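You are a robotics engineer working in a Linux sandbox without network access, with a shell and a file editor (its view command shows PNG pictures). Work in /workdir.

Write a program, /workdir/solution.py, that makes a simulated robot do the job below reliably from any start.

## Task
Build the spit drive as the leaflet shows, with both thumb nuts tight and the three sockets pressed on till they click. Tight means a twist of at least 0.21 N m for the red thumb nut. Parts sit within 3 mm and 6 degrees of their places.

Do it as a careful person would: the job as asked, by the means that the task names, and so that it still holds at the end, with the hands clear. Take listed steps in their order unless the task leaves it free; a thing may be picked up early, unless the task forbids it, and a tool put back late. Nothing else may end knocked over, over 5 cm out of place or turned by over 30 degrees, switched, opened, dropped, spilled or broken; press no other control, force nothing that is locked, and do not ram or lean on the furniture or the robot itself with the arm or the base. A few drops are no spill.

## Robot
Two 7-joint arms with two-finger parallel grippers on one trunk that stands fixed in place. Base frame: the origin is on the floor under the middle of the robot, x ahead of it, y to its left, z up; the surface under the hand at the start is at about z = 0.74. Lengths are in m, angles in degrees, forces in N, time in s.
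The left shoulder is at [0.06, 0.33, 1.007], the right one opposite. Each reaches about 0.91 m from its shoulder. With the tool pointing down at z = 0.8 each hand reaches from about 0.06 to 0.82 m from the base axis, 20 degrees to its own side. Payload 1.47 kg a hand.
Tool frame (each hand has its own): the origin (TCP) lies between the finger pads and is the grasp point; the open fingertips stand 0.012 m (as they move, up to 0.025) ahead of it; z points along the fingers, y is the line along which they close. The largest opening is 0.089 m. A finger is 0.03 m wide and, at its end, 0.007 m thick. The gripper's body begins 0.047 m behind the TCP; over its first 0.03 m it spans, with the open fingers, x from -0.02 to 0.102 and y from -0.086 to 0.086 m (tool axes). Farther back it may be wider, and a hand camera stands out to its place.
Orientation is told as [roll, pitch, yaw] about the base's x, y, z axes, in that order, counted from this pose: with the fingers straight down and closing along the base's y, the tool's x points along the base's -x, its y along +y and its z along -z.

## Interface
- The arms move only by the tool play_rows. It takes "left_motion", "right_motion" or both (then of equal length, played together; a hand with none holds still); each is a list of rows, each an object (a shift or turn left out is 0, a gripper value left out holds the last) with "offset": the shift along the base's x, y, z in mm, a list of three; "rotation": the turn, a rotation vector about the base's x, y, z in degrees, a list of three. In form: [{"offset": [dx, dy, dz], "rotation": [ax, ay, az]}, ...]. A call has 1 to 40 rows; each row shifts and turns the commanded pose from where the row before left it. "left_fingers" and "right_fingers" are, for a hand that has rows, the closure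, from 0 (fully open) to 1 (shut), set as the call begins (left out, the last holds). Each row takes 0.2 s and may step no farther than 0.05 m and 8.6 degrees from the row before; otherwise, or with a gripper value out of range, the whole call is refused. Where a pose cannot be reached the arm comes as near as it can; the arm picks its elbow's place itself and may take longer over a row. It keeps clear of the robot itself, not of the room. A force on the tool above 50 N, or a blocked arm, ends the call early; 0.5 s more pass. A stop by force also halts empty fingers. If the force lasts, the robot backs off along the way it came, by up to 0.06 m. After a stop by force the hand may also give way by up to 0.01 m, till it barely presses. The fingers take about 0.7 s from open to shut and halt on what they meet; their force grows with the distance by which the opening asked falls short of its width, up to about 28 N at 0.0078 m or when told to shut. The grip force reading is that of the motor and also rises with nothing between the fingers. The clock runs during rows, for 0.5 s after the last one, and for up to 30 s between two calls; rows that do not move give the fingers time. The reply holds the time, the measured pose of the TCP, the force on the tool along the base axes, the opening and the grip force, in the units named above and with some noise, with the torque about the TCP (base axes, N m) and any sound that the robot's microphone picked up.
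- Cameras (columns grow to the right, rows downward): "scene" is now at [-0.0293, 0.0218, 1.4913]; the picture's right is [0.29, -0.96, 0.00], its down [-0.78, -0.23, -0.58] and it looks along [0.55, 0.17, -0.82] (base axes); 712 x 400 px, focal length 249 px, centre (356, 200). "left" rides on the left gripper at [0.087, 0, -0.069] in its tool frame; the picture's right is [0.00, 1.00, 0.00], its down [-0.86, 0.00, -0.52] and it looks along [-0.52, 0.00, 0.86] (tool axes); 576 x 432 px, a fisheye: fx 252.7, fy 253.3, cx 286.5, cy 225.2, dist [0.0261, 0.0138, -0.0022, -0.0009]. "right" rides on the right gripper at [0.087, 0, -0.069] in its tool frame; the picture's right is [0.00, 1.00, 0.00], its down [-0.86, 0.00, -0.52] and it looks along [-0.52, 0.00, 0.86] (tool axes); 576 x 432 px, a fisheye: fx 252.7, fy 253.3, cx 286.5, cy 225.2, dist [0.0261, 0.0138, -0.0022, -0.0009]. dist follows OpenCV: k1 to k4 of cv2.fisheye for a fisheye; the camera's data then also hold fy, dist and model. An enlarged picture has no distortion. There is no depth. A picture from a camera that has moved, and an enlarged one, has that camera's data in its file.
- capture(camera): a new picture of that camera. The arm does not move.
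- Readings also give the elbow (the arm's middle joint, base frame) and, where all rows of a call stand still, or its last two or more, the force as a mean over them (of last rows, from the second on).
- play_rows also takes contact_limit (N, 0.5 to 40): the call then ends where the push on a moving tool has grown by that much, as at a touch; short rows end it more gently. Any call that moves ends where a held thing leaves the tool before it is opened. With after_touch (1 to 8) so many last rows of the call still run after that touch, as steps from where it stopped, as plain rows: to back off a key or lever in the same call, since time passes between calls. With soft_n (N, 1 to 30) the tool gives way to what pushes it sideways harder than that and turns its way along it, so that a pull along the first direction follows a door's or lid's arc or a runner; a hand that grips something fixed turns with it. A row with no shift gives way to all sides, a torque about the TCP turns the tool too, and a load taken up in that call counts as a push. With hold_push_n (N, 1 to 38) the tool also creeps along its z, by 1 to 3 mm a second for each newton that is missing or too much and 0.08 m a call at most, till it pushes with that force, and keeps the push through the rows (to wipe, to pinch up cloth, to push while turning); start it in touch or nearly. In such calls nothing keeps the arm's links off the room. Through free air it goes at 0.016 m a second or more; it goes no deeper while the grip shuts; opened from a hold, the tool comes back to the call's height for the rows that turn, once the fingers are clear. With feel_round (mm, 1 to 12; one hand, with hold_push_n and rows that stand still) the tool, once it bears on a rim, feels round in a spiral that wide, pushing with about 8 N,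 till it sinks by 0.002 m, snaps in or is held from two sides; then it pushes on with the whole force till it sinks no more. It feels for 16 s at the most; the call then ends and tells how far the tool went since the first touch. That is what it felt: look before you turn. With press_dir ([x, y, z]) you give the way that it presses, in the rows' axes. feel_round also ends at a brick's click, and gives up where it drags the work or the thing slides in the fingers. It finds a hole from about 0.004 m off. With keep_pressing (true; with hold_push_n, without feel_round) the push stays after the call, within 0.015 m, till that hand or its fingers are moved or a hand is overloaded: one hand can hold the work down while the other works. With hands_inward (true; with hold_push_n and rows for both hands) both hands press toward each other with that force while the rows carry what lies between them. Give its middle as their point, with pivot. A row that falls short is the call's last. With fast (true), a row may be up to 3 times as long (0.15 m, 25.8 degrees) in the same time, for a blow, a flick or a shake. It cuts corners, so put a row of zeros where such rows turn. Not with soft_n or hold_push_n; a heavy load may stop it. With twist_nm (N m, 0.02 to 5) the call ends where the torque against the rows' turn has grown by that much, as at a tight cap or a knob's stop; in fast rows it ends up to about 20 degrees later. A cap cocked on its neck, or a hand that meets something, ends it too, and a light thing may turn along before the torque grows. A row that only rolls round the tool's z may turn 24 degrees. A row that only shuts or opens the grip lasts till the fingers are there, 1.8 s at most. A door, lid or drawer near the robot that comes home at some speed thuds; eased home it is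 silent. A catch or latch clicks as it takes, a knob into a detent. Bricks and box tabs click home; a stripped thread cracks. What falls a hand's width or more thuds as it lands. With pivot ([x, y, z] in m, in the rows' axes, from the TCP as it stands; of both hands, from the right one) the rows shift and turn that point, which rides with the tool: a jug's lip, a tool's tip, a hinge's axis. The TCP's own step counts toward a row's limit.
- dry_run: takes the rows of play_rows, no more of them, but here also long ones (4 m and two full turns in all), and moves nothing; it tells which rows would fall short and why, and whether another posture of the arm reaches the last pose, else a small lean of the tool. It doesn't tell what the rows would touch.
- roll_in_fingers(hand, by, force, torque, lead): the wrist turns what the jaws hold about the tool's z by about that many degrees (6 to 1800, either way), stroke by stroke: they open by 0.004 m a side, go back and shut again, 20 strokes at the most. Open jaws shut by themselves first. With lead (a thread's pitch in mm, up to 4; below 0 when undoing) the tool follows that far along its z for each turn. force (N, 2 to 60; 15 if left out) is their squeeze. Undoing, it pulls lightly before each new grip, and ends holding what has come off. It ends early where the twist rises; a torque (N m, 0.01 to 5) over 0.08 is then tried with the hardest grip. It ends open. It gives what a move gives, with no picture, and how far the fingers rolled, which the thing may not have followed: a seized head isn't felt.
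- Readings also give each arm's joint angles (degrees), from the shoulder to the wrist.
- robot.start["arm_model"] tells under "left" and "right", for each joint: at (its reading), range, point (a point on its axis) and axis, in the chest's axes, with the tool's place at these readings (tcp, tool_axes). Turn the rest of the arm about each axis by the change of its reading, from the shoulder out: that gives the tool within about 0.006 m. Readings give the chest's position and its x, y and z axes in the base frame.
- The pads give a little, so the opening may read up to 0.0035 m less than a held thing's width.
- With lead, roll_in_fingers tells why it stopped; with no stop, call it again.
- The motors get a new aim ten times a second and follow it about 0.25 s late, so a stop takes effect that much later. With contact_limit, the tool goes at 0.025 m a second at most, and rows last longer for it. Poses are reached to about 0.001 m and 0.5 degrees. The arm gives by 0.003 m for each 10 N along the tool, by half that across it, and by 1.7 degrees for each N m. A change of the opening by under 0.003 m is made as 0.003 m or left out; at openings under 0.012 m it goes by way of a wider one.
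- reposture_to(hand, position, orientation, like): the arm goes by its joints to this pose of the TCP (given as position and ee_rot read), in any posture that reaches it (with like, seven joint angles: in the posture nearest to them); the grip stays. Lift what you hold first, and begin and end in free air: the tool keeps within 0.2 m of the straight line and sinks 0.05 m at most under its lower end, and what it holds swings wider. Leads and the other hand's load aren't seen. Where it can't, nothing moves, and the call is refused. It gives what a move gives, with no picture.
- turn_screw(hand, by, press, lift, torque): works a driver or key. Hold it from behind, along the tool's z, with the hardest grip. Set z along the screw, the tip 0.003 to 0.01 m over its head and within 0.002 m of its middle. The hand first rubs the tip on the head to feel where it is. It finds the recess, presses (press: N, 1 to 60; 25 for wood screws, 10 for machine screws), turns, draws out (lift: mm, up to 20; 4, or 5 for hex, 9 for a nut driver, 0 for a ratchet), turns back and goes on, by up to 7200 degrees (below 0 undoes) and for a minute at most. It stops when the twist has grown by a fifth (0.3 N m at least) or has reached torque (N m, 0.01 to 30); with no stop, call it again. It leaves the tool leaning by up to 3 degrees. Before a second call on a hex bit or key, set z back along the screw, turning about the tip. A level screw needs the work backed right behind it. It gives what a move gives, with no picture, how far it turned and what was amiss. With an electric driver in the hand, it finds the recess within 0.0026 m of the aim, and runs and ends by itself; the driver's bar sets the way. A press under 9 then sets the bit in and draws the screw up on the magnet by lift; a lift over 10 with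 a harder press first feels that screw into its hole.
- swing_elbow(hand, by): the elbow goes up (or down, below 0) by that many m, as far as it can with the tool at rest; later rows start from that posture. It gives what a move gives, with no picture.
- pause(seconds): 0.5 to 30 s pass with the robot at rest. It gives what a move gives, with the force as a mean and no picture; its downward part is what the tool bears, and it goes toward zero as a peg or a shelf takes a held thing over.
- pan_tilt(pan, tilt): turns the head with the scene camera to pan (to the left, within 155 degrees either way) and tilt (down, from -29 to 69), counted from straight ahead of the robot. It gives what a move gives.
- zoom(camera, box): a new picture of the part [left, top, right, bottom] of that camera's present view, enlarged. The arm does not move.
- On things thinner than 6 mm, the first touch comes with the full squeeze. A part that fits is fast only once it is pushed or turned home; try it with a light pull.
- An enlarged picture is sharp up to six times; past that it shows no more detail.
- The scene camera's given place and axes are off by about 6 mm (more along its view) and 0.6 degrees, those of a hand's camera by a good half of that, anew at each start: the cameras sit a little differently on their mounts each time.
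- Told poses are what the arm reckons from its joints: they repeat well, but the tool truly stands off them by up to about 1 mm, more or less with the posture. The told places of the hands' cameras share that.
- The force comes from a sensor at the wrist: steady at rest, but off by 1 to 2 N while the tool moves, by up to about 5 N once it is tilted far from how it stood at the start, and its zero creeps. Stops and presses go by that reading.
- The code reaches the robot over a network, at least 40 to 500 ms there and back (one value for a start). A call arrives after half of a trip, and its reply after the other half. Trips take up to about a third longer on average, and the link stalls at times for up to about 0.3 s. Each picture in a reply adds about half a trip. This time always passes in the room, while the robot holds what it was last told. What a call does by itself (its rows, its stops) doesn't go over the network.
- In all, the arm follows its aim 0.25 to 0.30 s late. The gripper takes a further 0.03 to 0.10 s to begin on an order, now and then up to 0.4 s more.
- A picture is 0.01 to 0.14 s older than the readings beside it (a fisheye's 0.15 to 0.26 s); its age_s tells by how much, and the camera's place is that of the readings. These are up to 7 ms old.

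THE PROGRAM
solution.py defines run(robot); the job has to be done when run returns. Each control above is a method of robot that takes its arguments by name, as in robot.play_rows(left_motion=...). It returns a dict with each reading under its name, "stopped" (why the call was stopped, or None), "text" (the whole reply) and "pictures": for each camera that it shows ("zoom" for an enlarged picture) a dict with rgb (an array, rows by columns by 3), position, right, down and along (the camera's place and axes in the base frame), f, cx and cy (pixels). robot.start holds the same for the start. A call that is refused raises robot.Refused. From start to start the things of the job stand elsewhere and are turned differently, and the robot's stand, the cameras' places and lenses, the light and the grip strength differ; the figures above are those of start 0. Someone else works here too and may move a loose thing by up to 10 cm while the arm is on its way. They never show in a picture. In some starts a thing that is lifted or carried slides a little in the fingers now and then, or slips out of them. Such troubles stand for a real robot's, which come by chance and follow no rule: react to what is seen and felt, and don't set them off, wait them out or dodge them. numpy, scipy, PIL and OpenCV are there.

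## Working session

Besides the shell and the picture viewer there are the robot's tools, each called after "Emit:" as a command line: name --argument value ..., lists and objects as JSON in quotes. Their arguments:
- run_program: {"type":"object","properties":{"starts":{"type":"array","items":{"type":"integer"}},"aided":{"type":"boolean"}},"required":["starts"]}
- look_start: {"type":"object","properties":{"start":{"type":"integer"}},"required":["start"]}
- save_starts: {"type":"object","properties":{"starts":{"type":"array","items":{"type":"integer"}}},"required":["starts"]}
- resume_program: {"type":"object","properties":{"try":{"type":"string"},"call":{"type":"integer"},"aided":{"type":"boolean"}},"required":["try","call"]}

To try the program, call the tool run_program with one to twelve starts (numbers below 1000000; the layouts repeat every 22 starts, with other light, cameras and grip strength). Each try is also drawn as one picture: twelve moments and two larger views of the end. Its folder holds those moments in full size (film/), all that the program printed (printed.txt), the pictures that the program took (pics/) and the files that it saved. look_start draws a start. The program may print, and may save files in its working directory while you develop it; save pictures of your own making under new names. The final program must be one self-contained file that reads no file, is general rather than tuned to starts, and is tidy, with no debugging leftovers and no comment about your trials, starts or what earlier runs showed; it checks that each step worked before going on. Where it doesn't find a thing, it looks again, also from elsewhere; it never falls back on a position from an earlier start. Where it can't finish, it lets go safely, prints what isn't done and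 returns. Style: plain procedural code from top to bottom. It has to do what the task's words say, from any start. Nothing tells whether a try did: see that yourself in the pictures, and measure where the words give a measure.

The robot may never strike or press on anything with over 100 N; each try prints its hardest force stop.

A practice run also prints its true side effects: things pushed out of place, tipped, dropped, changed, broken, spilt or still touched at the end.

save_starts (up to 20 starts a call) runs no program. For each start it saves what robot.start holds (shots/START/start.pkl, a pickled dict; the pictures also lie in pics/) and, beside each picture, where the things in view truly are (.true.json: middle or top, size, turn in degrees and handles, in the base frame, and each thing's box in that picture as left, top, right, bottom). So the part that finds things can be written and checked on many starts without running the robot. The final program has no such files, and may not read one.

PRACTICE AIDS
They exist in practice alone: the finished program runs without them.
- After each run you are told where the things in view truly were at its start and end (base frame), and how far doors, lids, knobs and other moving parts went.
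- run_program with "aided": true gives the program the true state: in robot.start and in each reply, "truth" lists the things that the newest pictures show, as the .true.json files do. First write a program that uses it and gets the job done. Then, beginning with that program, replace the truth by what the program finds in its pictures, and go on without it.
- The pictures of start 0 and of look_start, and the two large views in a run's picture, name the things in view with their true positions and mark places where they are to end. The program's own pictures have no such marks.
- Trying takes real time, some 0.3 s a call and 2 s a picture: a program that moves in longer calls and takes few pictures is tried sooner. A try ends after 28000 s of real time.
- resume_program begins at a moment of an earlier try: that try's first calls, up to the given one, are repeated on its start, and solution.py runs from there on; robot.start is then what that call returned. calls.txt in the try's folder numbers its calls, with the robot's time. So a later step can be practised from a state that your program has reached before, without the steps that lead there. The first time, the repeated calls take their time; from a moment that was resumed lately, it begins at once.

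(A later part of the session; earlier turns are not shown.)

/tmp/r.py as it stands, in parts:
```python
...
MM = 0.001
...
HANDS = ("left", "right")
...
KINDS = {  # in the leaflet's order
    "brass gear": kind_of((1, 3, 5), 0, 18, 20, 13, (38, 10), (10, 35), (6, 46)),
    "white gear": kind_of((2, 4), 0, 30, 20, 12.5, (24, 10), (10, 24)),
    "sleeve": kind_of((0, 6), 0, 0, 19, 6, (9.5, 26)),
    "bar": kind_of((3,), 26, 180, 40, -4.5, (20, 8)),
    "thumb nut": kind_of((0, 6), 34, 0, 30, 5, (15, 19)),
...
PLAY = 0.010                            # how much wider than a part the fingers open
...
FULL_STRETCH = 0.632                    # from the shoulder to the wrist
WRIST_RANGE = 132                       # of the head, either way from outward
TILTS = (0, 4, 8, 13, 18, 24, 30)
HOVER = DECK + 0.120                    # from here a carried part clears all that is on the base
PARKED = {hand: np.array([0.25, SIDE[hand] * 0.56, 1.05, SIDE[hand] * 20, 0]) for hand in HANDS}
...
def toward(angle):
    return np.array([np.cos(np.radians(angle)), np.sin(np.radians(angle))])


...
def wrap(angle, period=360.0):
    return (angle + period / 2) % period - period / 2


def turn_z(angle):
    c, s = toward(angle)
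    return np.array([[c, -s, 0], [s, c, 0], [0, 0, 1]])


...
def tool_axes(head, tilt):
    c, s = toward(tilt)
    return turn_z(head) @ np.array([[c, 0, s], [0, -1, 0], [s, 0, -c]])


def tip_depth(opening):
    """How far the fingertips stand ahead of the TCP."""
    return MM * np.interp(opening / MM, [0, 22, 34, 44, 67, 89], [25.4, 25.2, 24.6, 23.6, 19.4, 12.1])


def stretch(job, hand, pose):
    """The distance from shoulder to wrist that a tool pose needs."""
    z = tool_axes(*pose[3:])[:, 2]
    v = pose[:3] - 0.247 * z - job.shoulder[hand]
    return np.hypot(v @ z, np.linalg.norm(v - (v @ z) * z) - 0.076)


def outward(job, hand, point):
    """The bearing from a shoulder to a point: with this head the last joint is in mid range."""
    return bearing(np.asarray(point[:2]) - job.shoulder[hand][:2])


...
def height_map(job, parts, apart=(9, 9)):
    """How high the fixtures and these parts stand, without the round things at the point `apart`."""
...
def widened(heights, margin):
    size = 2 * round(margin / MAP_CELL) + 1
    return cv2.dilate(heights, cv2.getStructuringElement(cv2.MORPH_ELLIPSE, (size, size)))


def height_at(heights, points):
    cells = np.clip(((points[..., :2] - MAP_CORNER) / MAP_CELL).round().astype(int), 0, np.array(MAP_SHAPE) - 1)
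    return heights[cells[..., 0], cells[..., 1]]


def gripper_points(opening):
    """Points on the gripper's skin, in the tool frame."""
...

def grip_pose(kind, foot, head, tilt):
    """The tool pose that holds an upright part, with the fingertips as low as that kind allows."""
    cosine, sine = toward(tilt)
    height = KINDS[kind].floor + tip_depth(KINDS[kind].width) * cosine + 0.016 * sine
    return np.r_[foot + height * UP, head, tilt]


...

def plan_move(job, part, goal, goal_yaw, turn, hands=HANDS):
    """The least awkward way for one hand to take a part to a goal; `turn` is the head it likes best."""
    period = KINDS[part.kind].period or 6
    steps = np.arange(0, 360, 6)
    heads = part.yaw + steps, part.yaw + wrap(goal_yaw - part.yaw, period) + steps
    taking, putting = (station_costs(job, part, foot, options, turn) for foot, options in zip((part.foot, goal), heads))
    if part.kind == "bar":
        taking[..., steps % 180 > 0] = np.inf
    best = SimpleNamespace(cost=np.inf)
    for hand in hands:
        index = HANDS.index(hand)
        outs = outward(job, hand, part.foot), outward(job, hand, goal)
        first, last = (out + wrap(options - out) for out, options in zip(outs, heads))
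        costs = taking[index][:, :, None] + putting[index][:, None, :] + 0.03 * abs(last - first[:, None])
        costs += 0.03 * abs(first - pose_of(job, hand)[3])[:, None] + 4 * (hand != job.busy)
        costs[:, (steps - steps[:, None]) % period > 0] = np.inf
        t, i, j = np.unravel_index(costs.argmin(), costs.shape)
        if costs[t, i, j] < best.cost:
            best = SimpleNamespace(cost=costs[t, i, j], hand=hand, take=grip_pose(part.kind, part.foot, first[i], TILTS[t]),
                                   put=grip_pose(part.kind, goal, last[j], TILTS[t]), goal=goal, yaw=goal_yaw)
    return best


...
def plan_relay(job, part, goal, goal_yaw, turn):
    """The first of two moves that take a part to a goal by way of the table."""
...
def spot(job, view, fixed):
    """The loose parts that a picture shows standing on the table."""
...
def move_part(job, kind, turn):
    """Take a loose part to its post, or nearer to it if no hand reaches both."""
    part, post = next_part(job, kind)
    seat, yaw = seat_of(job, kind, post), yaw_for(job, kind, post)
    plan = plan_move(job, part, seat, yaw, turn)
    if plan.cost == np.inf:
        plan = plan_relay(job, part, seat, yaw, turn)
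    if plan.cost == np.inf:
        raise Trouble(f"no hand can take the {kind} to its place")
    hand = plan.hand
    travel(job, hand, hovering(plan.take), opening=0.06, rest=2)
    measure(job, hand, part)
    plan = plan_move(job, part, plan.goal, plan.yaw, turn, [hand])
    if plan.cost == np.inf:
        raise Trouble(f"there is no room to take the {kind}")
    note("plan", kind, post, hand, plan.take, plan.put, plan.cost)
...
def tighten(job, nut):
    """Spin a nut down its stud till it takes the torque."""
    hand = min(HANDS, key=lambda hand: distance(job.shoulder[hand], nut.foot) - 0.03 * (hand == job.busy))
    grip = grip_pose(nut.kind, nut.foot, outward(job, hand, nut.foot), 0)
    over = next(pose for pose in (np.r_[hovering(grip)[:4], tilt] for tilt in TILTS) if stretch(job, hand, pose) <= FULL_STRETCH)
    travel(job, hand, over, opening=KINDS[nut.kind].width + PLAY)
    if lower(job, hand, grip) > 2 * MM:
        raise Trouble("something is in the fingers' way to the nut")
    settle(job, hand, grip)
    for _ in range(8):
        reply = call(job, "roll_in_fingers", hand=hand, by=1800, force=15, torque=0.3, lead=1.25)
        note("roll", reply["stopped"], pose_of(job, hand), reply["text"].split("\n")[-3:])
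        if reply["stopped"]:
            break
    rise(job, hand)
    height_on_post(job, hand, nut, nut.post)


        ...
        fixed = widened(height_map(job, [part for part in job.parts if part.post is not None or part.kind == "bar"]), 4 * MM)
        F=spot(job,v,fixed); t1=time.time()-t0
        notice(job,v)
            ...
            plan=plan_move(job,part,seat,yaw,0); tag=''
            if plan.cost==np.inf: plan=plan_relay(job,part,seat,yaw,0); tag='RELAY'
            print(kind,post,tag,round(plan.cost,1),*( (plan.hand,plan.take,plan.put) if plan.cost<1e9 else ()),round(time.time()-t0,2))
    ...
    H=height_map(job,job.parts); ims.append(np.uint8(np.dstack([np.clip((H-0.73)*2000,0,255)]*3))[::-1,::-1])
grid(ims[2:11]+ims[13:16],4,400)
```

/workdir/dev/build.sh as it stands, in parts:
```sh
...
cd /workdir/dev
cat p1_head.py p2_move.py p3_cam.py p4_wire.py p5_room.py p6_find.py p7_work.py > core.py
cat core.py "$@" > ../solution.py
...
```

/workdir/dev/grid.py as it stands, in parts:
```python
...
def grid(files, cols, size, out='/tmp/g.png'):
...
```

View /tmp/g.png

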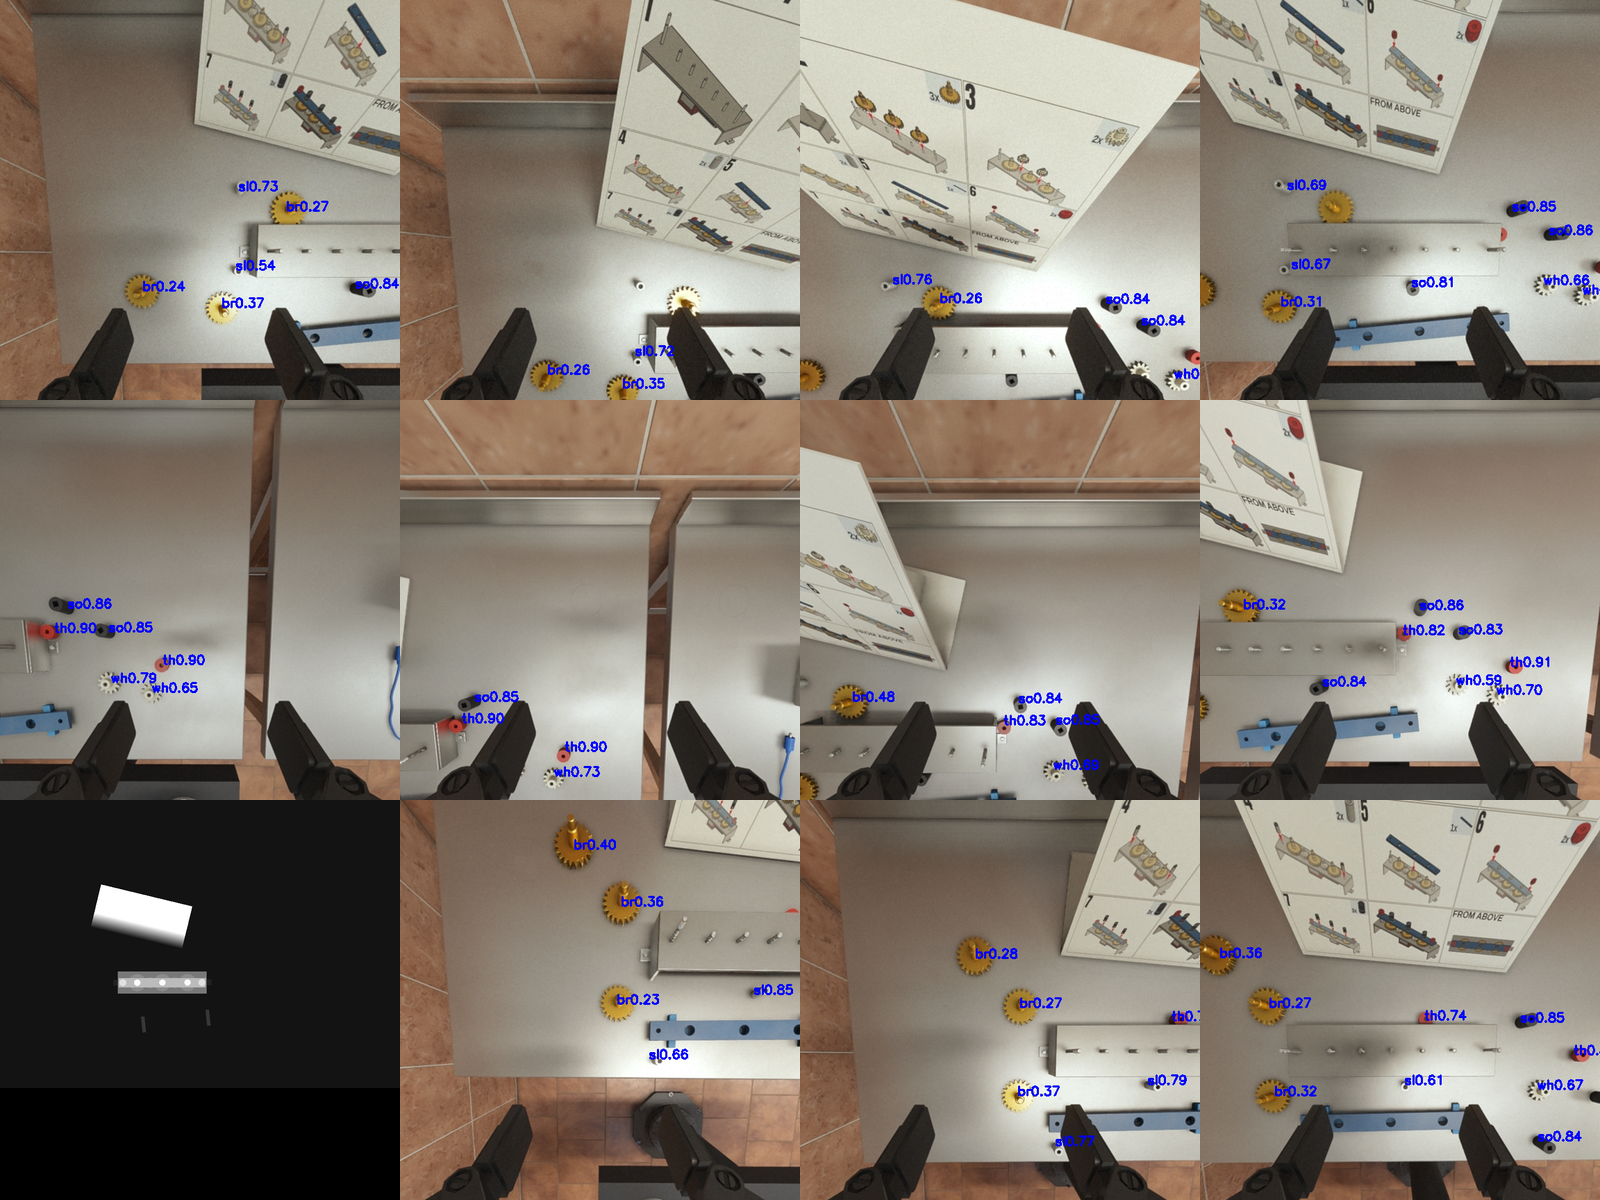

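```bash
cd /workdir/dev; python3 - <<'E'
s=open('p1_head.py').read()
s=s.replace('''WRIST_RANGE = 132 ''','''WRIST_RANGE = 155 ''')
s=s.replace('''TILTS = (0, 4, 8, 13, 18, 24, 30)
''','''TILTS = (0, 4, 8, 13, 18, 24, 30, 36, 42, -4, -8, -13)
GRIPS = [(tilt, shift) for tilt in TILTS for shift in (0, 0.007, -0.007)]   # the pads may stand ahead or behind
''')
open('p1_head.py','w').write(s)
s=open('p5_room.py').read()
a=s.index("def grip_pose("); b=s.index("def plan_move(")
s=s[:a]+'''def grip_pose(kind, foot, head, tilt=0, shift=0):
    """The tool pose that holds an upright part, with the fingertips as low as that kind allows."""
    cosine, sine = toward(tilt)
    height = KINDS[kind].floor + tip_depth(KINDS[kind].width) * cosine + 0.016 * abs(sine)
    return np.r_[foot[:2] + shift * toward(head), foot[2] + height, head, tilt]


def station_costs(job, part, foot, heads, turn):
    """For each hand, grip and head, how awkward it is to hold the part at a place; inf where it can't be."""
    heights = height_map(job, [other for other in job.parts if other is not part], foot)
    maps = [(cost, widened(heights, margin)) for margin, cost in ((0.002, 70), (0.004, 25), (0.008, 10), (0.012, 0))]
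    points = gripper_points(KINDS[part.kind].width + PLAY)
    turns = np.array([turn_z(head).T for head in heads])
    costs = np.full((len(HANDS), len(GRIPS), len(heads)), np.inf)
    for g, (tilt, shift) in enumerate(GRIPS):
        pose = grip_pose(part.kind, np.zeros(3), 0, tilt, shift)
        if tilt * shift > 0 and abs(tilt) > 18:
            continue
        axes = tool_axes(0, tilt)
        skin = foot + (pose[:3] + points @ axes.T) @ turns
        tight = np.full(len(heads), np.inf)
        for cost, wide in maps:
            tight[(skin[..., 2] - height_at(wide, skin)).min(1) > MM] = cost
        for index, hand in enumerate(HANDS):
            wrist = wrap(heads - outward(job, hand, foot))
            reach = wrist_distance(job, hand, np.r_[foot[:2], HOVER] + shift * turns[:, 0], axes[:, 2] @ turns)
            cost = (tight + 0.06 * abs(wrist - turn) + 0.3 * np.maximum(abs(wrist) - 120, 0) + 200 * np.maximum(reach - 0.6, 0)
                    + 0.5 * abs(tilt) + 6 * (shift != 0))
            costs[index, g] = np.where((abs(wrist) <= WRIST_RANGE) & (reach <= FULL_STRETCH), cost, np.inf)
    return costs


'''+s[b:]
s=s.replace('''        t, i, j = np.unravel_index(costs.argmin(), costs.shape)
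        if costs[t, i, j] < best.cost:
            best = SimpleNamespace(cost=costs[t, i, j], hand=hand, take=grip_pose(part.kind, part.foot, first[i], TILTS[t]),
                                   put=grip_pose(part.kind, goal, last[j], TILTS[t]), goal=goal, yaw=goal_yaw)
''','''        g, i, j = np.unravel_index(costs.argmin(), costs.shape)
        if costs[g, i, j] < best.cost:
            best = SimpleNamespace(cost=costs[g, i, j], hand=hand, goal=goal, yaw=goal_yaw,
                                   take=grip_pose(part.kind, part.foot, first[i], *GRIPS[g]),
                                   put=grip_pose(part.kind, goal, last[j], *GRIPS[g]))
''')
open('p5_room.py','w').write(s)
s=open('p1_head.py').read()
a=s.index("def stretch("); b=s.index("def outward(")
s=s[:a]+'''def wrist_distance(job, hand, positions, pointings):
    """How far the wrist is from the shoulder with the TCP at these positions, pointing these ways."""
    ways = positions - 0.247 * pointings - job.shoulder[hand]
    along = np.sum(ways * pointings, axis=-1)
    return np.hypot(along, np.sqrt(np.sum(ways * ways, axis=-1) - along ** 2) - 0.076)


def stretch(job, hand, pose):
    return wrist_distance(job, hand, pose[:3], tool_axes(*pose[3:])[:, 2])


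'''+s[b:]
open('p1_head.py','w').write(s)
s=open('p7_work.py').read()
s=s.replace("grip = grip_pose(nut.kind, nut.foot, outward(job, hand, nut.foot), 0)","grip = grip_pose(nut.kind, nut.foot, outward(job, hand, nut.foot))")
s=s.replace('''    if plan.cost == np.inf:
        plan = plan_relay(job, part, seat, yaw, turn)
''','''    if plan.cost > 50:
        relay = plan_relay(job, part, seat, yaw, turn)
        plan = relay if relay.cost + 25 < plan.cost else plan
''')
open('p7_work.py','w').write(s)
E
./build.sh debug.py; cd ..; python3 - <<'E'
s=open('/tmp/t3.py').read()
s=s.replace("if plan.cost==np.inf: plan=plan_relay(job,part,seat,yaw,0); tag='RELAY'","if plan.cost>50: c=plan.cost; plan=plan_relay(job,part,seat,yaw,0); tag=f'RELAY({c:.0f})'")
s=s.replace("F=spot(job,v,fixed)","F=[]").replace("grid(ims","#")
open('/tmp/t3.py','w').write(s)
E
cat dev/core.py dev/dbg.py /tmp/t3.py > /tmp/r.py; time python3 /tmp/r.py | grep -E "left|right|inf"
```

```text
brass gear 5  6.0 left [ 0.39  0.59  0.78 20.15  0.  ] [ 0.47  0.28  0.83 -5.84  0.  ] 0.41
brass gear 3  1.6 left [ 0.35  0.42  0.78 20.72  0.  ] [  0.47   0.17   0.83 -17.84   0.  ] 0.41
brass gear 1  1.8 left [ 0.57  0.29  0.78 -7.08  0.  ] [  0.47   0.05   0.83 -29.84   0.  ] 0.39
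white gear 4  3.5 left [  0.4   -0.17   0.78 -48.25   0.  ] [  0.47   0.22   0.83 -14.84   0.  ] 0.37
white gear 2  6.2 right [ 0.38 -0.26  0.78  8.99  0.  ] [ 0.47  0.11  0.83 45.16  0.  ] 0.35
sleeve 6  31.8 left [ 0.43  0.4   0.77 90.   -4.  ] [ 0.48  0.35  0.82 78.16 -4.  ] 0.35
sleeve 0  10.3 left [0.6  0.39 0.77 6.   4.  ] [  0.47  -0.01   0.82 -89.84   4.  ] 0.39
bar 3  9.9 left [  0.3    0.11   0.77 -84.     0.  ] [  0.47   0.17   0.84 -89.84   0.  ] 0.38
thumb nut 6  37.7 left [  0.51  -0.06   0.77 -78.    -8.  ] [ 0.48  0.35  0.86  0.16 -8.  ] 0.4
thumb nut 0  5.8 right [ 0.44 -0.29  0.77  6.    0.  ] [ 0.47 -0.01  0.86 36.16  0.  ] 0.39
socket 5  18.0 left [ 0.4   0.13  0.77 -4.27  0.  ] [ 0.47  0.28  0.87 12.16  0.  ] 0.37
socket 3  3.7 left [  0.56  -0.09   0.77 -43.81   0.  ] [  0.47   0.17   0.87 -11.84   0.  ] 0.38
socket 1  6.3 right [ 0.51 -0.18  0.77 19.24  0.  ] [ 0.47  0.05  0.87 30.16  0.  ] 0.36
brass gear 5  46.8 left [ 0.87  0.52  0.78 12.45 36.  ] [ 0.68  0.27  0.83  6.16 36.  ] 0.38
brass gear 3  1.3 left [ 0.58  0.43  0.78 10.53  0.  ] [  0.68   0.15   0.83 -17.84   0.  ] 0.38
brass gear 1  13.7 left [0.77 0.43 0.78 5.43 8.  ] [  0.68   0.04   0.83 -17.84   8.  ] 0.39
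white gear 4  18.5 left [  0.59  -0.17   0.78 -45.01  13.  ] [ 0.68  0.21  0.83 -8.84 13.  ] 0.4
white gear 2  28.2 right [ 0.54 -0.37  0.78  1.91 18.  ] [ 0.68  0.1   0.83 15.16 18.  ] 0.39
sleeve 6  17.6 left [  0.46   0.35   0.77 -12.    -4.  ] [  0.68   0.33   0.82 -89.84  -4.  ] 0.39
sleeve 0  45.7 right [ 0.6   0.14  0.77 -0.   13.  ] [ 0.67 -0.03  0.82 36.16 13.  ] 0.39
bar 3  15.9 left [  0.52   0.17   0.77 -89.     0.  ] [  0.68   0.15   0.84 -89.84   0.  ] 0.39
thumb nut 6 RELAY(55) 58.3 left [ 0.75  0.09  0.77  0.   13.  ] [  0.47   0.14   0.77 -24.    13.  ] 4.72
thumb nut 0  11.8 right [ 0.67 -0.25  0.77  6.    0.  ] [ 0.68 -0.02  0.86 24.16  0.  ] 0.34
socket 5  48.6 left [  0.74  -0.12   0.78 -22.4   36.  ] [ 0.68  0.27  0.87 24.16 36.  ] 0.34
socket 3  3.5 left [  0.47  -0.18   0.77 -53.4    0.  ] [  0.68   0.15   0.87 -17.84   0.  ] 0.33
socket 1  19.0 right [ 0.57 -0.31  0.77  3.43  8.  ] [ 0.68  0.04  0.87 24.16  8.  ] 0.35
real	0m38.911s
user	0m46.896s
sys	0m1.046s
```

Emit:
run_program --starts '[4]' --aided true

```text
start 4: the program ran to its end; ended at 874 s after 315 calls; force stops 0; side effects: none; picture: runs/013_start4/film.png
truly, at the start (base frame, m): large brass gear middle [0.561, 0.283, 0.763], turned 77.0 degrees; large brass gear middle [0.389, 0.593, 0.763], turned 26.0 degrees; large brass gear middle [0.351, 0.418, 0.763], turned -159.0 degrees; small white gear middle [0.376, -0.261, 0.752], turned 159.0 degrees; spacer sleeve middle [0.602, 0.386, 0.753], turned -79.0 degrees; small white gear middle [0.399, -0.171, 0.752], turned -48.0 degrees; spacer sleeve middle [0.435, 0.388, 0.753], turned -98.0 degrees; blue bearing bar middle [0.301, 0.108, 0.758], turned -84.0 degrees; red thumb nut middle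 [0.507, -0.056, 0.749], turned 174.0 degrees; red thumb nut middle [0.438, -0.288, 0.749], turned 2.0 degrees; black spit socket middle [0.508, -0.173, 0.756], turned 168.0 degrees; black spit socket middle [0.395, 0.123, 0.756], turned 162.0 degrees; black spit socket middle [0.558, -0.089, 0.756], turned -121.0 degrees; bar rest middle [0.301, 0.108, 0.747], turned -84.0 degrees
truly, at the end (base frame, m): large brass gear middle [0.475, 0.047, 0.813], turned 19.0 degrees; large brass gear middle [0.475, 0.273, 0.813], turned -18.0 degrees; large brass gear middle [0.475, 0.16, 0.813], turned -180.0 degrees; small white gear middle [0.475, 0.103, 0.802], turned 163.0 degrees; spacer sleeve middle [0.475, -0.018, 0.803], turned -165.0 degrees; small white gear middle [0.475, 0.217, 0.802], turned -15.0 degrees; spacer sleeve middle [0.475, 0.338, 0.803], turned -65.0 degrees; blue bearing bar middle [0.475, 0.161, 0.82], turned -90.0 degrees; red thumb nut middle [0.475, 0.338, 0.833], turned -99.0 degrees; red thumb nut middle [0.475, -0.018, 0.833], turned 33.0 degrees; black spit socket middle [0.475, 0.047, 0.841], turned 180.0 degrees; black spit socket middle [0.475, 0.273, 0.841], turned -176.0 degrees; black spit socket middle [0.475, 0.16, 0.841], turned -89.0 degrees
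the fingers did not get the brass gear; trying again
the brass gear is not where it was; trying again
```

```bash
cd /workdir; ls runs | tail -1; cut -c1-220 runs/013*/log.txt | head -70
```

```text
013_start4
#1 3s    . repo l 0 {'hand': 'left'} [ 249.3  559.8 1050.    20.     0.1] F [0.2, 0.2, -0.2] w 0.09 J [-21 -39 -21 135 -13  83 -16] 
#2 7s    . repo r 0 {'hand': 'right'} [ 249.9 -560.4 1049.9  -20.     0.2] F [0.1, -0.2, 0.5] w 0.09 J [-21 -39 -21 135 -13  82 -16] 
#12 25s    . play r 25 {'right_fingers': 0.0} [482.3  54.4 960.4 157.4  -0.4] F [0.7, 0.4, 0.0] w 0.09 J [  35   20    9   92   -4   68 -113] 
#14 28s    . play r 11 {'right_fingers': 0.0} [482.9 110.6 884.8  86.1   0. ] F [0.1, 0.1, -0.2] w 0.09 J [ 46  32   0  88   0  61 -40] 
#16 33s    . play r 13 {'right_fingers': 0.0} [481.2  54.8 959.8   2.6   0.2] F [0.3, 0.4, -0.1] w 0.09 J [ 55  20 -15  93   5  68  36] 
#18 36s    . play r 11 {'right_fingers': 0.0} [482.2 111.6 885.4 -68.5   0.1] F [0.3, 0.1, -0.3] w 0.09 J [ 65  34 -24  87  15  62 106] 
#19 36s calib right [-1.733  2.279  3.727  1.577  3.742  0.506] [475.535 160.122  90.093] [-6.34  -8.003  0.   ]
#20 41s    . play r 14 {'right_fingers': 0.0} [ 555.4   39.5 1029.9   18.    21.9] F [0.5, 1.0, -0.8] w 0.09 J [ 54  13 -17  99  -5  49  23] 
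#21 41s   parts ba(297,110,1.00) br(562,283,0.47) wh(400,-171,0.65) so(559,-89,0.83) so(397,123,0.66) sl(604,385,0.67) sl(437,387,0.54)
#22 45s    . play r 10 {'right_fingers': 0.0} [ 535.  -259.7 1030.     4.3   21.9] F [0.2, 1.5, -0.8] w 0.09 J [ 43 -18 -32 129 -17  45  17] 
#23 45s   parts ba(297,110,1.00) br(562,283,0.47) wh(400,-171,0.69) so(559,-89,0.84) so(397,123,0.66) sl(604,385,0.67) sl(437,387,0.54) wh(377,-262,0.71) th(508,-56,0.88) th(440,-288,0.90) so(510,-173,0.83)
#24 49s    . play r 9 {'right_fingers': 0.0} [ 315.3 -140.4 1029.6   18.4   22.1] F [0.8, 1.1, -0.8] w 0.09 J [ 49 -50  -5 153 -16  58  33] 
#25 49s   parts ba(297,110,1.00) br(562,283,0.47) wh(400,-171,0.72) so(560,-89,0.88) so(396,124,0.87) sl(604,385,0.67) sl(437,387,0.54) wh(377,-262,0.76) th(508,-56,0.86) th(440,-288,0.94) so(510,-173,0.87)
#26 54s    . play r 11 {} [ 249.8 -559.3 1051.   -20.1   -0.2] F [0.5, 0.8, -0.3] w 0.09 J [ 24 -62 -43 131 -38 100  13] 
#27 58s    . play l 20 {'left_fingers': 0.0} [ 474.9  273.6  960.4 -122.5   -0. ] F [0.1, 0.5, 0.0] w 0.09 J [  28  -10  -20  128   -4   61 -112] 
#29 62s    . play l 11 {'left_fingers': 0.0} [475.8 216.9 884.2 -55.3  -0.2] F [-0.1, 0.3, 0.1] w 0.09 J [ 27  -1 -12 132   0  49 -40] 
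#31 66s    . play l 13 {'left_fingers': 0.0} [475.9 273.5 960.6  32.    0.2] F [0.2, 0.4, 0.0] w 0.09 J [ 19  -9 -11 128  -2  61  41] 
#33 70s    . play l 11 {'left_fingers': 0.0} [475.1 216.6 884.6  99.7  -0. ] F [0.2, 0.5, -0.1] w 0.09 J [ 18  -1  -3 132   0  49 115] 
#34 70s calib left [-1.329 -2.13   2.699 -0.475  5.399  0.145] [475.734 159.694  90.236] [ 0.1   -0.214  0.   ]
#35 74s    . play l 16 {'left_fingers': 0.0} [ 556.7  279.6 1030.4   -2.7   21.9] F [0.3, 0.8, 0.2] w 0.09 J [ 23 -12 -16 126  -7  44   8] 
#36 74s   parts ba(297,110,1.00) br(561,283,0.40) wh(400,-171,0.72) so(560,-89,0.88) so(396,124,0.52) sl(603,386,0.73) sl(435,388,0.79) wh(377,-262,0.76) th(508,-56,0.86) th(440,-288,0.94) so(510,-173,0.87) br(352,417,0.
#37 79s    . play l 10 {'left_fingers': 0.0} [ 535.4  579.6 1030.    13.6   21.9] F [0.4, 0.0, 0.1] w 0.09 J [  9  -5 -38 118   4  45 -18] 
#38 79s   parts ba(297,110,1.00) br(563,284,0.46) wh(400,-171,0.72) so(560,-89,0.88) so(396,124,0.52) sl(604,386,0.76) sl(435,388,0.48) wh(377,-262,0.76) th(508,-56,0.86) th(440,-288,0.94) so(510,-173,0.87) br(353,418,0.
#39 82s    . play l 9 {'left_fingers': 0.0} [ 315.5  459.5 1029.7   13.6   22.2] F [0.0, 0.1, 0.1] w 0.09 J [ -6 -63 -18 157 -17  63   1] 
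#40 82s   parts ba(297,110,1.00) br(562,284,0.34) wh(400,-171,0.72) so(560,-89,0.88) so(397,124,0.85) sl(603,387,0.75) sl(436,389,0.79) wh(377,-262,0.76) th(508,-56,0.86) th(440,-288,0.94) so(510,-173,0.87) br(352,418,0.
#40 82s == move_part brass gear 0
#41 86s    . play l 7 {'left_fingers': 0.33} [389.7 594.6 910.2  19.7  -0.2] F [0.0, 0.5, 0.0] w 0.06 J [  4  -6 -42 132  -5  53 -15] 
#42 86s   parts ba(297,110,1.00) br(562,284,0.34) wh(400,-171,0.72) so(560,-89,0.88) so(397,124,0.85) sl(603,387,0.75) sl(436,389,0.79) wh(377,-262,0.76) th(508,-56,0.86) th(440,-288,0.94) so(510,-173,0.87) br(353,418,0.
#42 86s plan brass gear 5 left [ 0.39   0.593  0.778 37.637  0.   ] [ 0.475  0.273  0.828 -5.836  0.   ] 2.02
#43 89s    . play l 3 {'left_fingers': 0.66} [390.3 593.2 910.5  37.9  -0.1] F [0.4, 0.6, 0.1] w 0.03 J [  2  -6 -40 132  -5  53   3] 
#44 90s    . play l 3 {} [389.5 593.  826.1  37.3   0.1] F [0.3, 0.1, 0.3] w 0.03 J [  2   6 -40 138   6  38  -6] 
#45 93s    . play l 2 {'contact_limit': 5} [390.3 593.2 778.8  37.7   0.1] F [-0.1, 0.6, 0.2] w 0.03 J [  1  14 -38 139  17  31 -13] 
#46 94s    . play l 1 {'left_fingers': 1.0} [390.2 593.2 779.   37.7   0.2] F [0.0, 0.6, 0.2] w 0.00 J [  1  14 -38 139  17  31 -13] 
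#46 94s PRINT the fingers did not get the brass gear; trying again
#47 96s    . play l 1 {'left_fingers': 0.91} [390.2 593.2 779.   37.7   0.2] F [0.0, 0.6, 0.1] w 0.01 J [  1  14 -38 139  17  31 -13] 
#48 98s    . play l 7 {} [390.  594.1 910.   37.7   0.2] F [0.6, 0.4, -0.5] w 0.01 J [  5  -7 -43 132  -6  53   4] 
#48 98s == move_part brass gear 50
#49 100s    . play l 6 {'left_fingers': 0.33} [390.6 592.3 909.9  67.8   0. ] F [0.4, 0.4, 0.0] w 0.06 J [  2  -7 -40 132  -5  53  33] 
#50 100s   parts ba(297,110,1.00) br(562,284,0.34) wh(400,-171,0.72) so(560,-89,0.88) so(397,124,0.85) sl(603,387,0.75) sl(436,389,0.79) wh(377,-262,0.76) th(508,-56,0.86) th(440,-288,0.94) so(510,-173,0.87) br(355,428,0
#50 100s PRINT the brass gear is not where it was; trying again
#50 100s == move_part brass gear -50
#51 105s    . play l 13 {'left_fingers': 0.33} [452.2 601.9 909.3 -18.   -0.3] F [0.4, 0.5, -0.2] w 0.06 J [  2   6 -38 121   5  54 -56] 
#52 105s   parts ba(297,110,1.00) br(562,284,0.34) wh(400,-171,0.72) so(560,-89,0.88) so(397,124,0.85) sl(603,387,0.75) sl(436,389,0.79) wh(377,-262,0.76) th(508,-56,0.86) th(440,-288,0.94) so(510,-173,0.87) br(355,428,0
#52 105s plan brass gear 5 left [  0.452   0.601   0.778 -17.891   0.   ] [  0.475   0.273   0.828 -59.836   0.   ] 1.53
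#53 108s    . play l 1 {'left_fingers': 0.66} [452.  601.1 910.5 -17.5   0.1] F [0.2, 0.6, -0.2] w 0.03 J [  2   6 -38 121   5  54 -56] 
#54 110s    . play l 3 {} [451.7 601.4 827.1 -18.   -0.1] F [-0.2, 0.3, 0.6] w 0.03 J [  2  16 -37 125  15  42 -63] 
#55 112s    . play l 2 {'contact_limit': 5} [451.4 600.4 777.4 -18.    0. ] F [0.5, 0.5, 0.0] w 0.03 J [ -2  23 -33 126  21  36 -68] 
#56 114s    . play l 1 {'contact_limit': 5} [452.1 601.  779.  -18.    0.3] F [0.0, 0.4, 0.3] w 0.03 J [ -2  23 -33 127  21  36 -68] 
#57 114s    . play l 1 {'contact_limit': 5} [452.2 600.7 777.7 -18.   -0.1] F [0.3, 0.5, -0.1] w 0.03 J [ -2  23 -33 126  21  36 -68] 
#58 116s    . play l 1 {'left_fingers': 1.0} [452.2 600.6 777.9 -18.   -0.1] F [0.4, 1.1, 0.1] w 0.02 J [ -2  23 -33 126  21  36 -68] 
#59 118s    . play l 7 {} [452.3 601.  909.9 -18.   -0.1] F [0.1, 0.0, -3.6] w 0.02 J [  3   6 -39 121   5  55 -56] 
#60 121s    . play l 11 {} [475.5 273.6 909.5 -59.6  -0.1] F [0.5, -0.1, -3.5] w 0.02 J [ 24  -6 -16 133  -2  52 -50] 
#61 121s grip brass gear [ 1.015 -0.     0.45 ] 0.34 -0.34 0.63
#62 123s    . play l 1 {} [475.8 272.8 910.3 -60.1  -0.1] F [0.2, 0.5, -3.3] w 0.02 J [ 24  -6 -16 133  -2  52 -50] 
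#63 126s    . play l 2 {'contact_limit': 5} [475.3 272.7 850.6 -60.1  -0.2] F [0.2, 0.1, -3.9] w 0.02 J [ 23   1 -16 137   0  43 -53] 
#64 128s    . play l 1 {'contact_limit': 5} [475.6 272.4 827.8 -59.6  -0.1] F [0.5, 0.6, -2.5] w 0.02 J [ 23   4 -15 138   1  38 -52] ["stopped in row 1 (left hand): the force on the tool changed by as much as was asked;
#64 128s touch -0.10
#65 130s    . play l 1 {'left_fingers': 0.66} [475.8 272.3 828.  -59.5  -0.1] F [0.3, 0.5, 0.0] w 0.03 J [ 23   4 -15 138   1  38 -52] 
#66 131s    . play l 5 {} [474.9 273.  910.4 -59.5   0. ] F [0.1, 0.6, -0.2] w 0.03 J [ 23  -6 -15 133  -2  53 -50] 
#67 131s seat brass gear [ 0.6  -0.45  0.8 ] 0.17 0.84
#67 131s == move_part brass gear -50
#68 135s    . play l 7 {'left_fingers': 0.33} [355.2 428.1 908.9 -51.5   0.1] F [0.1, 0.3, 0.0] w 0.06 J [  7 -30 -25 153 -15  56 -58] 
#69 135s   parts ba(297,110,1.00) br(562,284,0.34) wh(400,-171,0.72) so(560,-89,0.88) so(397,124,0.85) sl(603,387,0.75) sl(435,389,0.82) wh(377,-262,0.76) th(508,-56,0.86) th(440,-288,0.94) so(510,-173,0.87) br(352,418,0
#69 135s plan brass gear 3 left [  0.352   0.418   0.778 -51.454   0.   ] [  0.476   0.16    0.828 -71.836   0.   ] 1.73
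#70 137s    . play l 1 {'left_fingers': 0.66} [352.2 417.5 910.3 -51.6   0.1] F [0.6, 0.1, -0.1] w 0.03 J [  7 -32 -23 154 -14  57 -56] 
#71 138s    . play l 3 {} [352.5 417.6 827.3 -51.5  -0. ] F [0.6, 0.5, 0.0] w 0.03 J [  9 -19 -28 160 -14  38 -58] 
#72 141s    . play l 2 {'contact_limit': 5} [351.6 417.4 777.9 -51.1   0.1] F [0.5, 0.3, 0.1] w 0.03 J [ 11  -8 -30 162 -10  25 -61] 
#73 142s    . play l 1 {'contact_limit': 5} [351.8 417.4 778.1 -51.6  -0.4] F [0.4, 0.7, 0.2] w 0.03 J [ 11  -8 -30 162 -10  25 -60] 
#74 143s    . play l 1 {'contact_limit': 5} [351.7 417.5 778.  -51.6   0.1] F [0.5, 0.4, 0.0] w 0.03 J [ 11  -8 -30 162 -10  25 -62] 
#75 145s    . play l 1 {'left_fingers': 1.0} [351.6 417.5 778.3 -51.6   0.1] F [0.5, 0.1, 0.2] w 0.02 J [ 11  -8 -30 162 -10  25 -62] 
```

View /workdir/runs/013_start4/film.png

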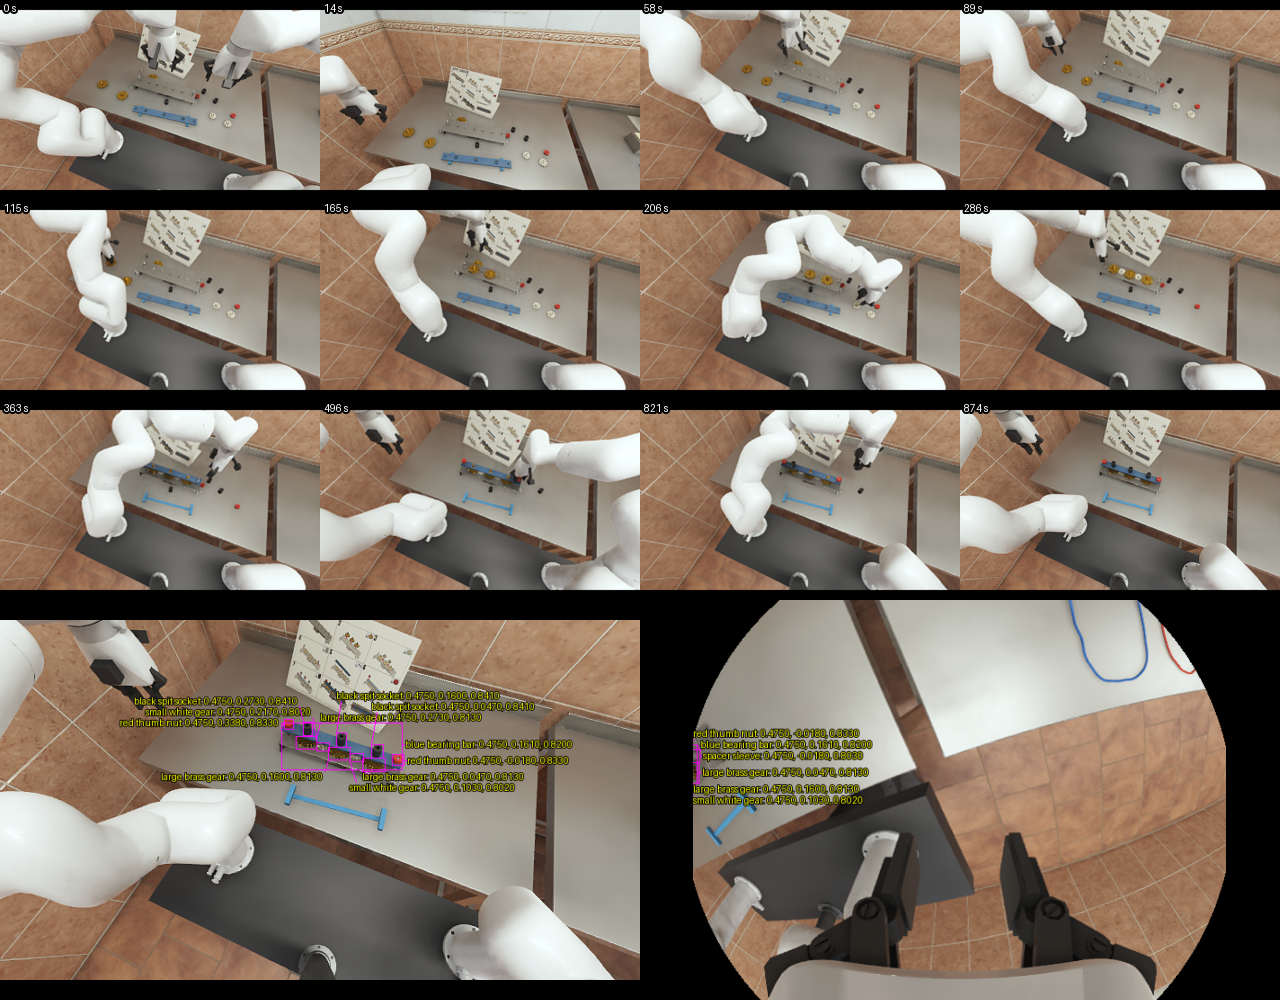

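```bash
cd /workdir; cp dev/core.py dev/core_v1.py; grep -v "   \. \|  parts\|== move" runs/013*/log.txt | cut -c1-250; grep -o '\["stopped.*\|\[.stopped.*\|\[.heard.*' runs/013*/log.txt | sed 's/[0-9.]\+/N/g' | sort | uniq -c
```

```text
#19 36s calib right [-1.733  2.279  3.727  1.577  3.742  0.506] [475.535 160.122  90.093] [-6.34  -8.003  0.   ]
#34 70s calib left [-1.329 -2.13   2.699 -0.475  5.399  0.145] [475.734 159.694  90.236] [ 0.1   -0.214  0.   ]
#42 86s plan brass gear 5 left [ 0.39   0.593  0.778 37.637  0.   ] [ 0.475  0.273  0.828 -5.836  0.   ] 2.02
#46 94s PRINT the fingers did not get the brass gear; trying again
#50 100s PRINT the brass gear is not where it was; trying again
#52 105s plan brass gear 5 left [  0.452   0.601   0.778 -17.891   0.   ] [  0.475   0.273   0.828 -59.836   0.   ] 1.53
#61 121s grip brass gear [ 1.015 -0.     0.45 ] 0.34 -0.34 0.63
#64 128s touch -0.10
#67 131s seat brass gear [ 0.6  -0.45  0.8 ] 0.17 0.84
#69 135s plan brass gear 3 left [  0.352   0.418   0.778 -51.454   0.   ] [  0.476   0.16    0.828 -71.836   0.   ] 1.73
#78 150s grip brass gear [0.454 0.15  0.451] 0.00 -0.68 0.62
#82 158s touch 0.20
#85 162s seat brass gear [ 0.45  -0.825  1.475] 0.15 0.82
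#87 165s plan brass gear 1 left [  0.561   0.283   0.778 -12.739   0.   ] [  0.476   0.047   0.828 -71.836   0.   ] 5.24
#97 182s grip brass gear [ 4.468  0.3   -8.696] 1.02 -10.18 0.26
#100 188s touch 22.70
#101 190s soft 22.30
#102 195s feel 1.30
#105 198s seat brass gear [-0.375 -0.825  0.5  ] 0.99 0.81
#107 202s plan white gear 4 left [  0.399  -0.172   0.778 -48.252   0.   ] [  0.475   0.217   0.828 -15.106   0.   ] 1.47
#114 215s grip white gear [ 0.073 -0.15   0.525] 0.27 0.27 0.40
#120 226s touch -0.30
#123 228s seat white gear [ 0.525 -0.075  0.35 ] 14.88 0.82
#125 233s plan white gear 2 left [  0.377  -0.262   0.778 -44.465   0.   ] [  0.476   0.103   0.828 -39.782   0.   ] 4.69
#135 250s grip white gear [ 0.606 -0.45   1.352] 0.27 -0.82 0.36
#138 257s touch -0.40
#141 260s seat white gear [ 0.9   -1.125  2.675] 13.25 0.82
#143 264s plan sleeve 6 left [   0.437    0.394    0.771 -102.       0.   ] [  0.473   0.345   0.821 -71.836   0.   ] 24.29
#152 279s grip sleeve [-1.108 -0.225 -0.819] 0.00 1.45 0.85
#158 290s touch -0.10
#161 292s seat sleeve [-0.075 -1.05   2.15 ] -60.26 0.56
#163 296s plan sleeve 0 left [ 0.602  0.385  0.772 -0.     4.   ] [  0.476  -0.018   0.822 -89.836   4.   ] 11.66
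#170 311s grip sleeve [-1.178  0.225 -1.349] 0.00 0.58 0.80
#176 322s touch 0.00
#179 325s seat sleeve [-0.375 -0.    -2.35 ] 179.92 0.55
#181 329s plan bar 3 left [  0.302   0.107   0.773 -84.238   0.   ] [  0.476   0.16    0.836 -89.836   0.   ] 6.72
#188 342s grip bar [-0.051  0.075 -0.375] 0.03 0.36 0.71
#191 351s touch -0.10
#194 355s seat bar [ 0.225 -0.225 -0.55 ] 0.00 0.76
#196 363s plan thumb nut 6 left [  0.507  -0.063   0.772 -90.     -8.   ] [ 0.482  0.338  0.863  0.164 -8.   ] 95.71
#205 381s grip thumb nut [ 0.9   -0.675  0.975] 0.00 0.00 0.89
#211 390s touch -0.20
#214 392s seat thumb nut [ 0.225 -0.45   7.4  ] 0.17 0.93
#217 400s plan thumb nut 0 right [ 0.439 -0.288  0.77   6.     0.   ] [ 0.476 -0.018  0.861 36.164  0.   ] 0.97
#227 416s grip thumb nut [ 0.588 -0.75   1.201] 0.00 -0.73 0.90
#233 425s touch -0.20
#236 428s seat thumb nut [-0.45   0.075  7.175] -60.26 0.96
#241 496s roll None [   0.475   -0.018    0.858 -145.595   -0.4  ] ['head pan, tilt: [22.5, 62.8]', 'fingers rolled: 1090.0', 'strokes: 7']
#242 556s roll None [   0.475   -0.018    0.855 -125.493   -0.8  ] ['head pan, tilt: [22.5, 62.8]', 'fingers rolled: 880.0', 'strokes: 6']
#243 600s roll the twist at the wrist rose to the torque asked for [  0.475  -0.018   0.855 106.9     0.2  ] ['fingers rolled: 228.0', 'strokes: 5', 'stopped: the twist at the wrist rose to the torque asked for']
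#245 602s seat thumb nut [-0.225 -0.15  -0.625] -60.26 0.91
#253 679s roll None [   0.475    0.338    0.858 -150.205   -0.3  ] ['head pan, tilt: [22.5, 62.8]', 'fingers rolled: 1050.0', 'strokes: 7']
#254 739s roll None [   0.475    0.338    0.854 -151.099   -0.2  ] ['head pan, tilt: [22.5, 62.8]', 'fingers rolled: 900.0', 'strokes: 6']
#255 771s roll the twist at the wrist rose to the torque asked for [ 0.476  0.338  0.853  7.    -0.   ] ['fingers rolled: 183.0', 'strokes: 4', 'stopped: the twist at the wrist rose to the torque asked for']
#257 773s seat thumb nut [ 0.525 -0.375  0.05 ] 0.17 0.91
#259 776s plan socket 5 left [ 0.395  0.123  0.773 -0.418  0.   ] [ 0.475  0.273  0.867 18.164  0.   ] 4.13
#266 790s grip socket [-0.592 -0.375 -0.973] 3.83 0.72 0.78
#269 795s touch -0.60
#271 798s snap 30 -9.20
#274 802s seat socket [-0.15  -0.225 -0.25 ] 3.94 0.93
#276 806s plan socket 3 left [  0.558  -0.09    0.773 -44.052   0.   ] [  0.476   0.16    0.867 -11.836   0.   ] 1.86
#286 824s grip socket [-0.667 -0.45  -0.073] 0.48 0.72 0.79
#292 832s touch -0.80
#294 836s snap 30 -9.60
#297 840s seat socket [-0.75  -0.375 -0.4  ] 0.70 0.93
#299 844s plan socket 1 left [  0.508  -0.173   0.773 -47.242   0.   ] [  0.476   0.047   0.867 -35.836   0.   ] 3.85
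#306 856s grip socket [ 0.105 -0.15  -0.074] -0.24 0.48 0.80
#309 861s touch -1.30
#311 865s snap 30 -9.60
#314 869s seat socket [-0.15  -0.45   0.275] -0.24 0.90
#315 874s END real 777.99
      7 ["stopped in row N (left hand): the force on the tool changed by as much as was asked; the commanded pose now lies on the row's line, as far along as the tool got"]
      1 ["stopped in row N (right hand): the force on the tool changed by as much as was asked; the commanded pose now lies on the row's line, as far along as the tool got"]
      3 ['heard: snap']
      1 ['stopped in row N (left hand): it sank and bears again, or is held from two sides; the commanded pose is now the measured one']
      2 ['stopped: the twist at the wrist rose to the torque asked for']
```

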